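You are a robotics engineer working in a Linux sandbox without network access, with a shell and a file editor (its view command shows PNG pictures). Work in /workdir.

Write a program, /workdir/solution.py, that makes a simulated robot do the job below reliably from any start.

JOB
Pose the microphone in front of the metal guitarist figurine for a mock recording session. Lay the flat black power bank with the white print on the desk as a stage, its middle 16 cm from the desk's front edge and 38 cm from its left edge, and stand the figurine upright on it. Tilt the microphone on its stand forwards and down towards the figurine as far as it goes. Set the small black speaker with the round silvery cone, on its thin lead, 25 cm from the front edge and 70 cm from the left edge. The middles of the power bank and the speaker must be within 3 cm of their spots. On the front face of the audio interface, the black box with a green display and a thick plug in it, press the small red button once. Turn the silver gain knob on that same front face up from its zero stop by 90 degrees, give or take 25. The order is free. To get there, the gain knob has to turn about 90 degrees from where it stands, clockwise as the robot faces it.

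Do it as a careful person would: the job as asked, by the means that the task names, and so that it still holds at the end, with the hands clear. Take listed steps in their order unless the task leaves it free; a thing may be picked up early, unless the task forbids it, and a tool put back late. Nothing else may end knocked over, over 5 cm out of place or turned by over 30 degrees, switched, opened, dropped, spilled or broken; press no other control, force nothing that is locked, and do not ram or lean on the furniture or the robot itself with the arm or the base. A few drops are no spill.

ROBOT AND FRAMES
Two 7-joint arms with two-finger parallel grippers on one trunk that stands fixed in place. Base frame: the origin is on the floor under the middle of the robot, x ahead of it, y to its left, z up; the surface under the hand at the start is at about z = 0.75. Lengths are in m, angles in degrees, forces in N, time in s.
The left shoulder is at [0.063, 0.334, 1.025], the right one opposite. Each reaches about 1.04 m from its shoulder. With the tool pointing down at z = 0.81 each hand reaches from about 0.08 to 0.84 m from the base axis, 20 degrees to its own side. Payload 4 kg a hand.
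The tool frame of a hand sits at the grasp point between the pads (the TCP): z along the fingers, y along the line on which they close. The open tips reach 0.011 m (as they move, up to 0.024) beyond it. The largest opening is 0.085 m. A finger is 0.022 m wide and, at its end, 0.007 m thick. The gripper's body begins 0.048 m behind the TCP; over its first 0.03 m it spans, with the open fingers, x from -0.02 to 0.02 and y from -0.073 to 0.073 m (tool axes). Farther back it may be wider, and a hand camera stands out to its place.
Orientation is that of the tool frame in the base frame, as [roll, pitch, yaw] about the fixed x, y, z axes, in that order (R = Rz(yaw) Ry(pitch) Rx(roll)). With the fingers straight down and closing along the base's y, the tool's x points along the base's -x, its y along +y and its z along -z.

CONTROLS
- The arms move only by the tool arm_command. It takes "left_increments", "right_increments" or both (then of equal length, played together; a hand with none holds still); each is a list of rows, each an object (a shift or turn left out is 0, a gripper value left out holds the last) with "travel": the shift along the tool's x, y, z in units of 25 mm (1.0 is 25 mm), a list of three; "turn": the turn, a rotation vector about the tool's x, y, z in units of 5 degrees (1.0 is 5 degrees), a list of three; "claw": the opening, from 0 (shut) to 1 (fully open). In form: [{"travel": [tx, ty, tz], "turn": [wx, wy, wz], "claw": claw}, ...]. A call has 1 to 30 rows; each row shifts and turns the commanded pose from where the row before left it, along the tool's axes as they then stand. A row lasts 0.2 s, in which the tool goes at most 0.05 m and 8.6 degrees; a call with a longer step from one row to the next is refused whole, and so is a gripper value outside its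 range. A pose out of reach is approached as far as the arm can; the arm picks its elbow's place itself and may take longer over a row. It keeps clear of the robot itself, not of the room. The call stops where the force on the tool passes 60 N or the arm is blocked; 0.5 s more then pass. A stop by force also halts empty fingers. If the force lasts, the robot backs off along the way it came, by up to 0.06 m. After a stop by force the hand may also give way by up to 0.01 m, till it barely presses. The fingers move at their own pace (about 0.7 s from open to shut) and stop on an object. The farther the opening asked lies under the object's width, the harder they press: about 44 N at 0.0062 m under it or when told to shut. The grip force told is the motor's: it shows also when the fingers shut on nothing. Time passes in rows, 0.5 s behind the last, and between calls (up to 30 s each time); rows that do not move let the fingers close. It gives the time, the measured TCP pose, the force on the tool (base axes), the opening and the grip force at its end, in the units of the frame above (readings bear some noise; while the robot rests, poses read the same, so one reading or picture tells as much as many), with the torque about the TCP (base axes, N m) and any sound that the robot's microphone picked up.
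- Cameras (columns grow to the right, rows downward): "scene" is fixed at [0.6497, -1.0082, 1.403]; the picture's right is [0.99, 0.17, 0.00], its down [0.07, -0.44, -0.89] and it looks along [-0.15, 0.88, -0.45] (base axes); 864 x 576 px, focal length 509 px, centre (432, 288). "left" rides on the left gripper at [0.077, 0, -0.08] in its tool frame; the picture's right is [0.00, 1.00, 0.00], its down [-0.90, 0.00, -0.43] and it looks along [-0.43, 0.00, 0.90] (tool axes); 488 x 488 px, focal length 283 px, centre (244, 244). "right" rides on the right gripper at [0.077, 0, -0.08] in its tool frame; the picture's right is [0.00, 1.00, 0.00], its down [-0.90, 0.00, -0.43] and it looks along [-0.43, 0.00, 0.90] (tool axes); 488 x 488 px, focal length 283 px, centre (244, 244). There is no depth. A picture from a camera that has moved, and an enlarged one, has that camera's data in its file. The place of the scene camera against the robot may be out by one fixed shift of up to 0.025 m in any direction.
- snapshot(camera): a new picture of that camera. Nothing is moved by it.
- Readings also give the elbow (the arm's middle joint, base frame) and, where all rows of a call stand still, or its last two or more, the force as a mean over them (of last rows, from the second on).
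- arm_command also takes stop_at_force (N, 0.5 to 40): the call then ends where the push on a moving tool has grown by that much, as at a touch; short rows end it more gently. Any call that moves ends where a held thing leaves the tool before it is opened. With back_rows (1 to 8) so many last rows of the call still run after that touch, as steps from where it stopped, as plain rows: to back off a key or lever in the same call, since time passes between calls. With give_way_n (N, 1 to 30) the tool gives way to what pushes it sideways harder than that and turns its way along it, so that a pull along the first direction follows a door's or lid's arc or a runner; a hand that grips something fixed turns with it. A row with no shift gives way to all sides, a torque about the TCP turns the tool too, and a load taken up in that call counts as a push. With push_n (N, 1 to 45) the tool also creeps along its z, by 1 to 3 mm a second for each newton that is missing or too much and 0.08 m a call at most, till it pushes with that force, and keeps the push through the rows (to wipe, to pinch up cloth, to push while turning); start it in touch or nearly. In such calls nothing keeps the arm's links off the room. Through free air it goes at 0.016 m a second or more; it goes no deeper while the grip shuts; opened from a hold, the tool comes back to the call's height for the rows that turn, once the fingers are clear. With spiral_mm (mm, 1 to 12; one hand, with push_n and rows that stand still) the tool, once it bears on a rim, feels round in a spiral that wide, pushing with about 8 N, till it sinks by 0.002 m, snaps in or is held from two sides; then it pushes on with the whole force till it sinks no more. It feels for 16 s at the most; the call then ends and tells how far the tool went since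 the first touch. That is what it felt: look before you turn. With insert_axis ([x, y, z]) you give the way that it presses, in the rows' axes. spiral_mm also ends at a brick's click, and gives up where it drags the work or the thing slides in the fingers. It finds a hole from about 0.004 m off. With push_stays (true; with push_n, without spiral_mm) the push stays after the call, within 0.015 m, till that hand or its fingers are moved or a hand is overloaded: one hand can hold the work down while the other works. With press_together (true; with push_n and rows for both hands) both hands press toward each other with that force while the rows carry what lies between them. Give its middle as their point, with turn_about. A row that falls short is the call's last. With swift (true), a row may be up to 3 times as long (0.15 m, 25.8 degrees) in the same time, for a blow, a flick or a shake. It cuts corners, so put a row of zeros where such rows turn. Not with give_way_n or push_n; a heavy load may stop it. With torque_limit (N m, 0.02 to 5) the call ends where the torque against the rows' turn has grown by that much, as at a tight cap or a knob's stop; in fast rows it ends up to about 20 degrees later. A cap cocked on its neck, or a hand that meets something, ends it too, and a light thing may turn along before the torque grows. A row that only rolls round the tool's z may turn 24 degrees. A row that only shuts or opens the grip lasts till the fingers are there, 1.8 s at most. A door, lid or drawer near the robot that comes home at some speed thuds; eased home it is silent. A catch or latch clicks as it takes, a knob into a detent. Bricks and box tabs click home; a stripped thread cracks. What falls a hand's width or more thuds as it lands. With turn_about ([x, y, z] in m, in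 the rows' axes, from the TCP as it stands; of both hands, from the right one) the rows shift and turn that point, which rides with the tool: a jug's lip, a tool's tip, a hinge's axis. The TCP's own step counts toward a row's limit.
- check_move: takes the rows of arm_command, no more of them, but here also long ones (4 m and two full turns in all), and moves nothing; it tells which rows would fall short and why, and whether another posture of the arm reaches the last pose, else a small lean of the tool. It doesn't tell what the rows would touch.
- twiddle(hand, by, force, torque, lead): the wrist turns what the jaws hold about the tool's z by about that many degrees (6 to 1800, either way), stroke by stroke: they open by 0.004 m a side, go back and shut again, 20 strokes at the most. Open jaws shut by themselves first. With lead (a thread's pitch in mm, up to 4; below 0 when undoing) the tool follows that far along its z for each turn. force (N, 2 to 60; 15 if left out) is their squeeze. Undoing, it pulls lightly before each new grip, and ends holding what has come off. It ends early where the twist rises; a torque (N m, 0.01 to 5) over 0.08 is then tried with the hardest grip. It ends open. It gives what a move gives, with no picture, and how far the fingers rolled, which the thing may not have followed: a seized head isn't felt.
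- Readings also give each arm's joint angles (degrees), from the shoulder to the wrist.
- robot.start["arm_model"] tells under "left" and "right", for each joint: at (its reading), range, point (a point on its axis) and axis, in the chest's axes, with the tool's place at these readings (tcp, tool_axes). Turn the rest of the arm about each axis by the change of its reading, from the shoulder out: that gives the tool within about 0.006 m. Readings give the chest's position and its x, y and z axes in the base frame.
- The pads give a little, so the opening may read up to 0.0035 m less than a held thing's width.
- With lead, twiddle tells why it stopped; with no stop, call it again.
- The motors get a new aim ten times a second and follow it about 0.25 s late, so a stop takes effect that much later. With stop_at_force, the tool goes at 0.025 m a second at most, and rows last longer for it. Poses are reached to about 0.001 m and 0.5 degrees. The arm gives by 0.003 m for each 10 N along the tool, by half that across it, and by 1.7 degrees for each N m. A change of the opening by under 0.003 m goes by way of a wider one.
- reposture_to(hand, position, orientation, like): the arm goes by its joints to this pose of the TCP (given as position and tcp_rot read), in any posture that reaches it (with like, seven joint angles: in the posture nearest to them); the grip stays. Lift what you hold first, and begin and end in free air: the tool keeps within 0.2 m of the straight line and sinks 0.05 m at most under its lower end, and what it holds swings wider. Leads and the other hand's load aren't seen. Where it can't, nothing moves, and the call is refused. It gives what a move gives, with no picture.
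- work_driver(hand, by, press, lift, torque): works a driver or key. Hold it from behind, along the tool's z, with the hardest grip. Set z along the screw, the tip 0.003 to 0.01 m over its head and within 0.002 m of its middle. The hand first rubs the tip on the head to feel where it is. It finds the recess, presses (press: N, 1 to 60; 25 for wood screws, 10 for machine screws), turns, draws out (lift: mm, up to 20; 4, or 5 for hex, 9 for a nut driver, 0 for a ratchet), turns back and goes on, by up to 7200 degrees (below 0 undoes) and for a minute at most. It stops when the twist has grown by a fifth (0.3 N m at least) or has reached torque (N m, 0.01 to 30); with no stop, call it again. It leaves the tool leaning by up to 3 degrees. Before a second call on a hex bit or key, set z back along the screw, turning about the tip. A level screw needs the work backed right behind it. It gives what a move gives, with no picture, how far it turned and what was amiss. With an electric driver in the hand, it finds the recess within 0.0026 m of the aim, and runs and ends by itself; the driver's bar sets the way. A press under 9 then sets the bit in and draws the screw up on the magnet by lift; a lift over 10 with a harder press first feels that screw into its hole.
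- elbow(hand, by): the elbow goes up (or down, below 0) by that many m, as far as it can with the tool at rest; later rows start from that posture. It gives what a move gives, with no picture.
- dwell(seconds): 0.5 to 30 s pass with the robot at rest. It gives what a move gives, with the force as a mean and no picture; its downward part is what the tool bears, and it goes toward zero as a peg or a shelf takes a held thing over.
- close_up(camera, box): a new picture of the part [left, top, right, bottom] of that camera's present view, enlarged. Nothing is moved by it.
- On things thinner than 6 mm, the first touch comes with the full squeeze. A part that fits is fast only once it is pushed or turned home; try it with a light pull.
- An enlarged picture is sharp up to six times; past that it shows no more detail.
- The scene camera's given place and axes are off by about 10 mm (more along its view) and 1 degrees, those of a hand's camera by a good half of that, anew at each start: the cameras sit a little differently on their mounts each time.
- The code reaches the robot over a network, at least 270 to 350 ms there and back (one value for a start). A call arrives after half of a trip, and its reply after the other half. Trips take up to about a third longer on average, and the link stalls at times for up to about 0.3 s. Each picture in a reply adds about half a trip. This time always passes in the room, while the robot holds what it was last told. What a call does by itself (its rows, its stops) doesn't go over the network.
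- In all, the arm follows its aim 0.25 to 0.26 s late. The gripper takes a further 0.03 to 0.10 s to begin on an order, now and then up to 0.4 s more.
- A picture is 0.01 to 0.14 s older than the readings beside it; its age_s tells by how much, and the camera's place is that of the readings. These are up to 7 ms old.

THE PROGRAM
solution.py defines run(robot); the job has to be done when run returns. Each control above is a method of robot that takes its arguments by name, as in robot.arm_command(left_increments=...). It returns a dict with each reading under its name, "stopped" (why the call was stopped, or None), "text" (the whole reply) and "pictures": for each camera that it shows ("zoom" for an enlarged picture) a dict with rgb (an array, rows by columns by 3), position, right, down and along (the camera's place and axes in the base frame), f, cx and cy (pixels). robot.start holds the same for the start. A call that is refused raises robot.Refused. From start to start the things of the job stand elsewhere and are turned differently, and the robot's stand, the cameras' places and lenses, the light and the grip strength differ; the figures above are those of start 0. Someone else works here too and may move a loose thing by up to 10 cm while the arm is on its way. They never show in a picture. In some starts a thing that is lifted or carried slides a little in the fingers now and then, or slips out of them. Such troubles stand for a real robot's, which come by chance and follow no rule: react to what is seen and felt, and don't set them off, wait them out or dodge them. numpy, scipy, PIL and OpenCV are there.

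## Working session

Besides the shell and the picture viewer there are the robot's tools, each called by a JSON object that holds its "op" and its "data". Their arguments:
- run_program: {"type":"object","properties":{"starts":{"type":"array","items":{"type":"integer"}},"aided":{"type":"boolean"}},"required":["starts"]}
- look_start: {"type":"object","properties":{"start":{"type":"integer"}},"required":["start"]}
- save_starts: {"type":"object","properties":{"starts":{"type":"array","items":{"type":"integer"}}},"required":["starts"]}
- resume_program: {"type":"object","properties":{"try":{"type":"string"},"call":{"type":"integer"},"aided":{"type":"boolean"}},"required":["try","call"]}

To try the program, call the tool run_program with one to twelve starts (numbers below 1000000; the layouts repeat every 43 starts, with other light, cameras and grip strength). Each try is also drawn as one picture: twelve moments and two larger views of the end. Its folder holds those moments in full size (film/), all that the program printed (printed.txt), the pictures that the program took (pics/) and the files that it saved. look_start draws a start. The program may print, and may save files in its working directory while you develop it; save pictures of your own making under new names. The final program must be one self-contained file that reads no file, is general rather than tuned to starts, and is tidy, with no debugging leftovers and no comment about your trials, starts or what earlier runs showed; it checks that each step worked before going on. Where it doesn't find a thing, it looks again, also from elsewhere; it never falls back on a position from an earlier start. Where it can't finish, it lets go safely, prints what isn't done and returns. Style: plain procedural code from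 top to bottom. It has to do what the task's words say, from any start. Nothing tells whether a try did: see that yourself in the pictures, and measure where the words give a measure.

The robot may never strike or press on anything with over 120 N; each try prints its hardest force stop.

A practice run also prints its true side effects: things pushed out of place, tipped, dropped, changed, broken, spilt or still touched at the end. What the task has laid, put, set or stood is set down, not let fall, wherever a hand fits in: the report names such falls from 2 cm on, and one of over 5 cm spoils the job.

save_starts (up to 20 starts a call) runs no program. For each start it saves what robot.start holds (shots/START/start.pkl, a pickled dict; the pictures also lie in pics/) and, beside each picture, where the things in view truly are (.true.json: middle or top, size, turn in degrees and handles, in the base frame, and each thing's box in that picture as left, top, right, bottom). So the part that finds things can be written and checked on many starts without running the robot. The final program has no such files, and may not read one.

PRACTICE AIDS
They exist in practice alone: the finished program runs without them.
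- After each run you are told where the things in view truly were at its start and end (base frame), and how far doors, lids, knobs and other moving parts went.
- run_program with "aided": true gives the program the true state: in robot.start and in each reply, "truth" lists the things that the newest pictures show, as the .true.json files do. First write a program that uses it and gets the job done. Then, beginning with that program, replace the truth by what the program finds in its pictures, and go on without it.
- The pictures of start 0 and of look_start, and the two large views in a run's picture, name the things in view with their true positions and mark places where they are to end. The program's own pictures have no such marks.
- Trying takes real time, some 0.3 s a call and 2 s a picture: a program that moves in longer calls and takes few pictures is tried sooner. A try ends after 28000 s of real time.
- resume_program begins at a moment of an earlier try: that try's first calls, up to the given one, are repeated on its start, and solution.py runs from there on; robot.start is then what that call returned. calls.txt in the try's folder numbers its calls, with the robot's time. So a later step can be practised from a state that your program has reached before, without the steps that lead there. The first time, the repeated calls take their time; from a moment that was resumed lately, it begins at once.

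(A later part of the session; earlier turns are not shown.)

View /workdir/runs/036_start1038/film.png

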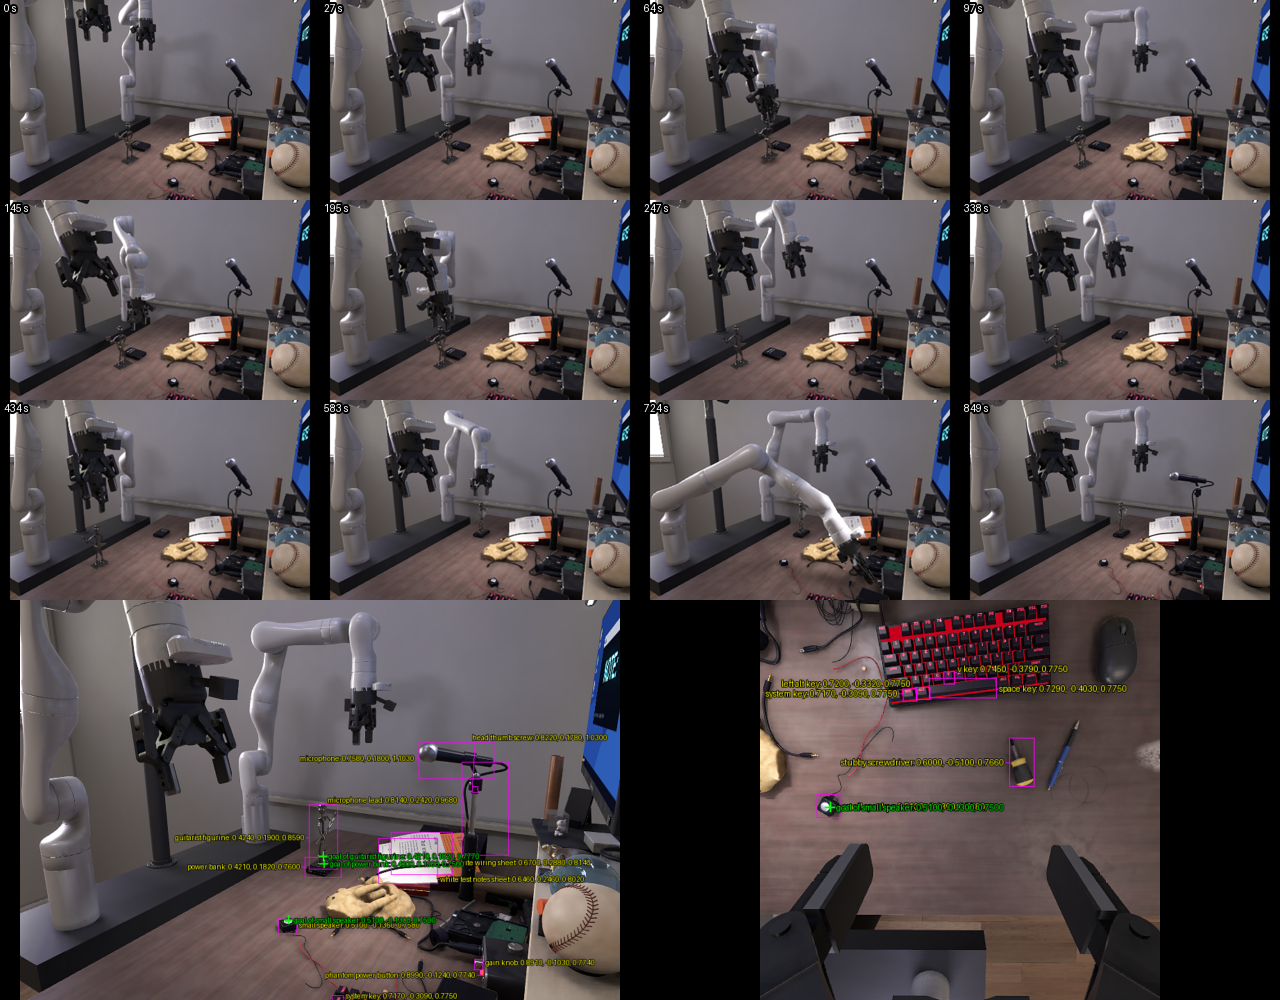

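View /workdir/runs/036_start1015/film.png

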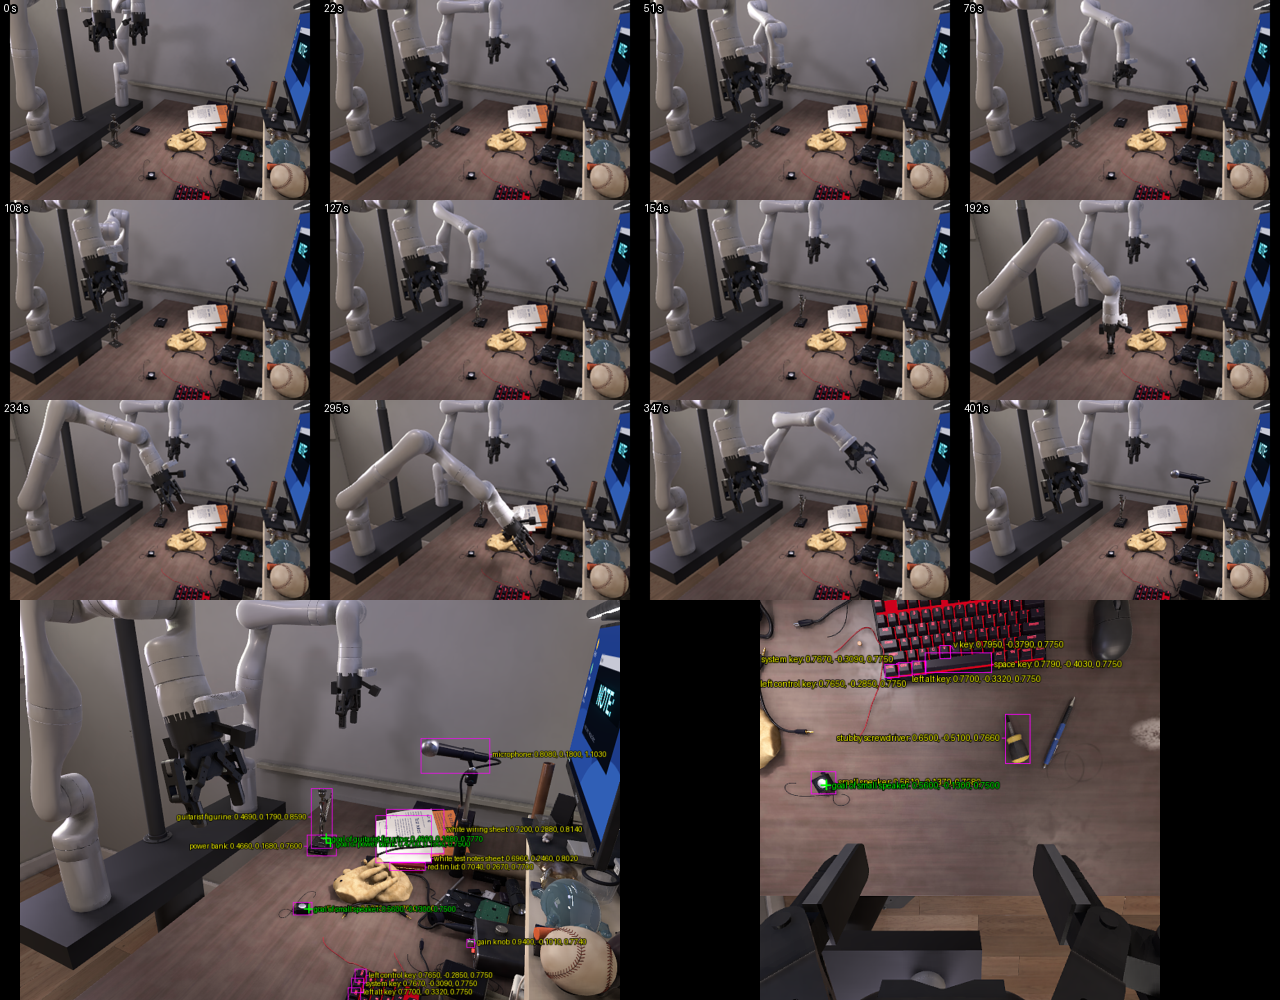

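View /workdir/pics/btn_036.png

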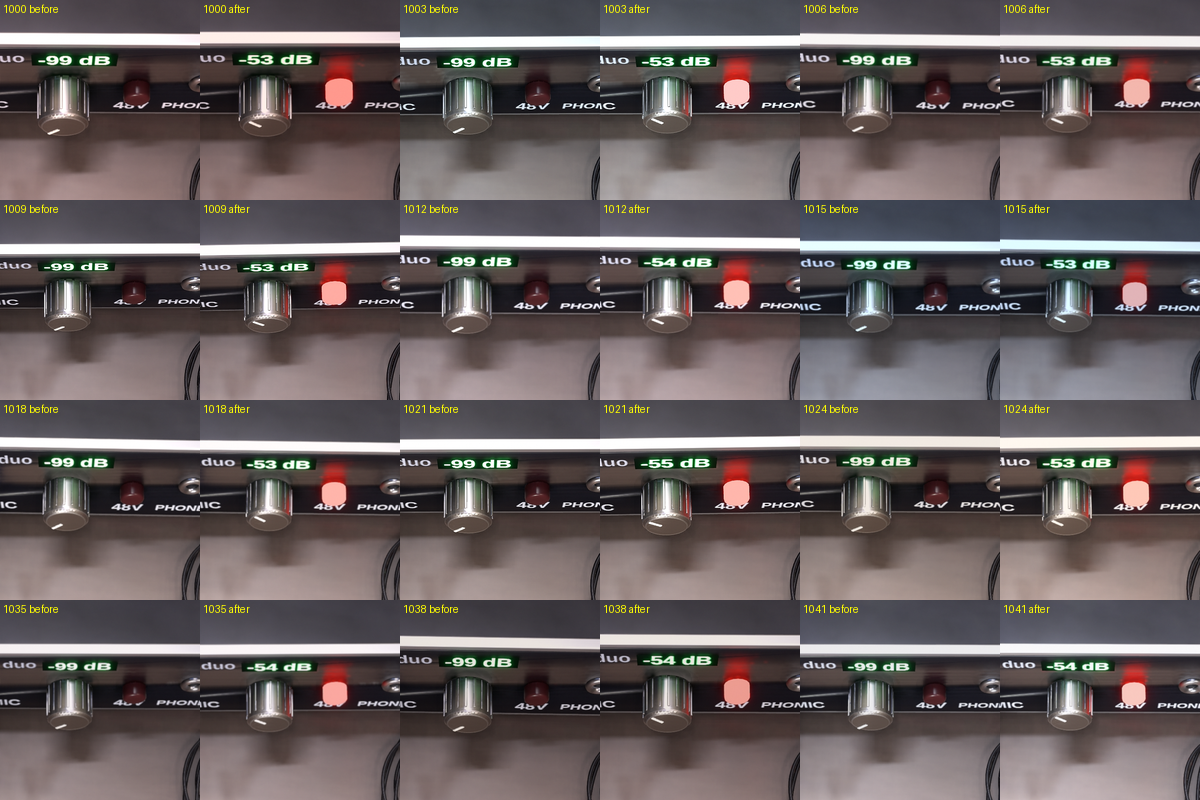

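```bash
cd /workdir && python3 - <<'E'
import numpy as np
# strip, bank, speaker (true, at the end); goal marks: speaker = strip + (0.105, 0.17), bank = speaker + (-0.09, 0.32)
d={1000:((.355,-.3),(.371,.183),(.46,-.136)),1003:((.405,-.25),(.42,.234),(.51,-.087)),1006:((.405,-.35),(.423,.13),(.51,-.185)),
1009:((.355,-.3),(.37,.183),(.46,-.134)),1012:((.405,-.3),(.421,.183),(.509,-.137)),1015:((.455,-.3),(.466,.168),(.561,-.137)),
1018:((.455,-.25),(.468,.234),(.558,-.084)),1021:((.405,-.25),(.421,.233),(.511,-.085)),1024:((.405,-.35),(.421,.132),(.511,-.186)),
1035:((.405,-.3),(.42,.18),(.51,-.137)),1038:((.405,-.3),(.421,.182),(.51,-.136)),1041:((.455,-.25),(.471,.233),(.562,-.086))}
for s,(a,b,k) in d.items():
    g=np.add(a,(.105,.17)); print(s,'bank %.1f cm'%(100*np.linalg.norm(g+(-.09,.32)-b)),'speaker %.1f cm'%(100*np.linalg.norm(g-k)))
E
grep -nE "open\(|truth|pickle|imwrite|\.save|start ?[0-9]" solution.py; python3 -c "import ast;ast.parse(open('solution.py').read());print('ok')"
```

```text
1000 bank 0.7 cm speaker 0.6 cm
1003 bank 0.6 cm speaker 0.7 cm
1006 bank 1.0 cm speaker 0.5 cm
1009 bank 0.7 cm speaker 0.4 cm
1012 bank 0.7 cm speaker 0.7 cm
1015 bank 2.2 cm speaker 0.7 cm
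1018 bank 0.6 cm speaker 0.4 cm
1021 bank 0.7 cm speaker 0.5 cm
1024 bank 0.8 cm speaker 0.6 cm
1035 bank 1.0 cm speaker 0.7 cm
1038 bank 0.8 cm speaker 0.6 cm
1041 bank 0.7 cm speaker 0.6 cm
ok
```

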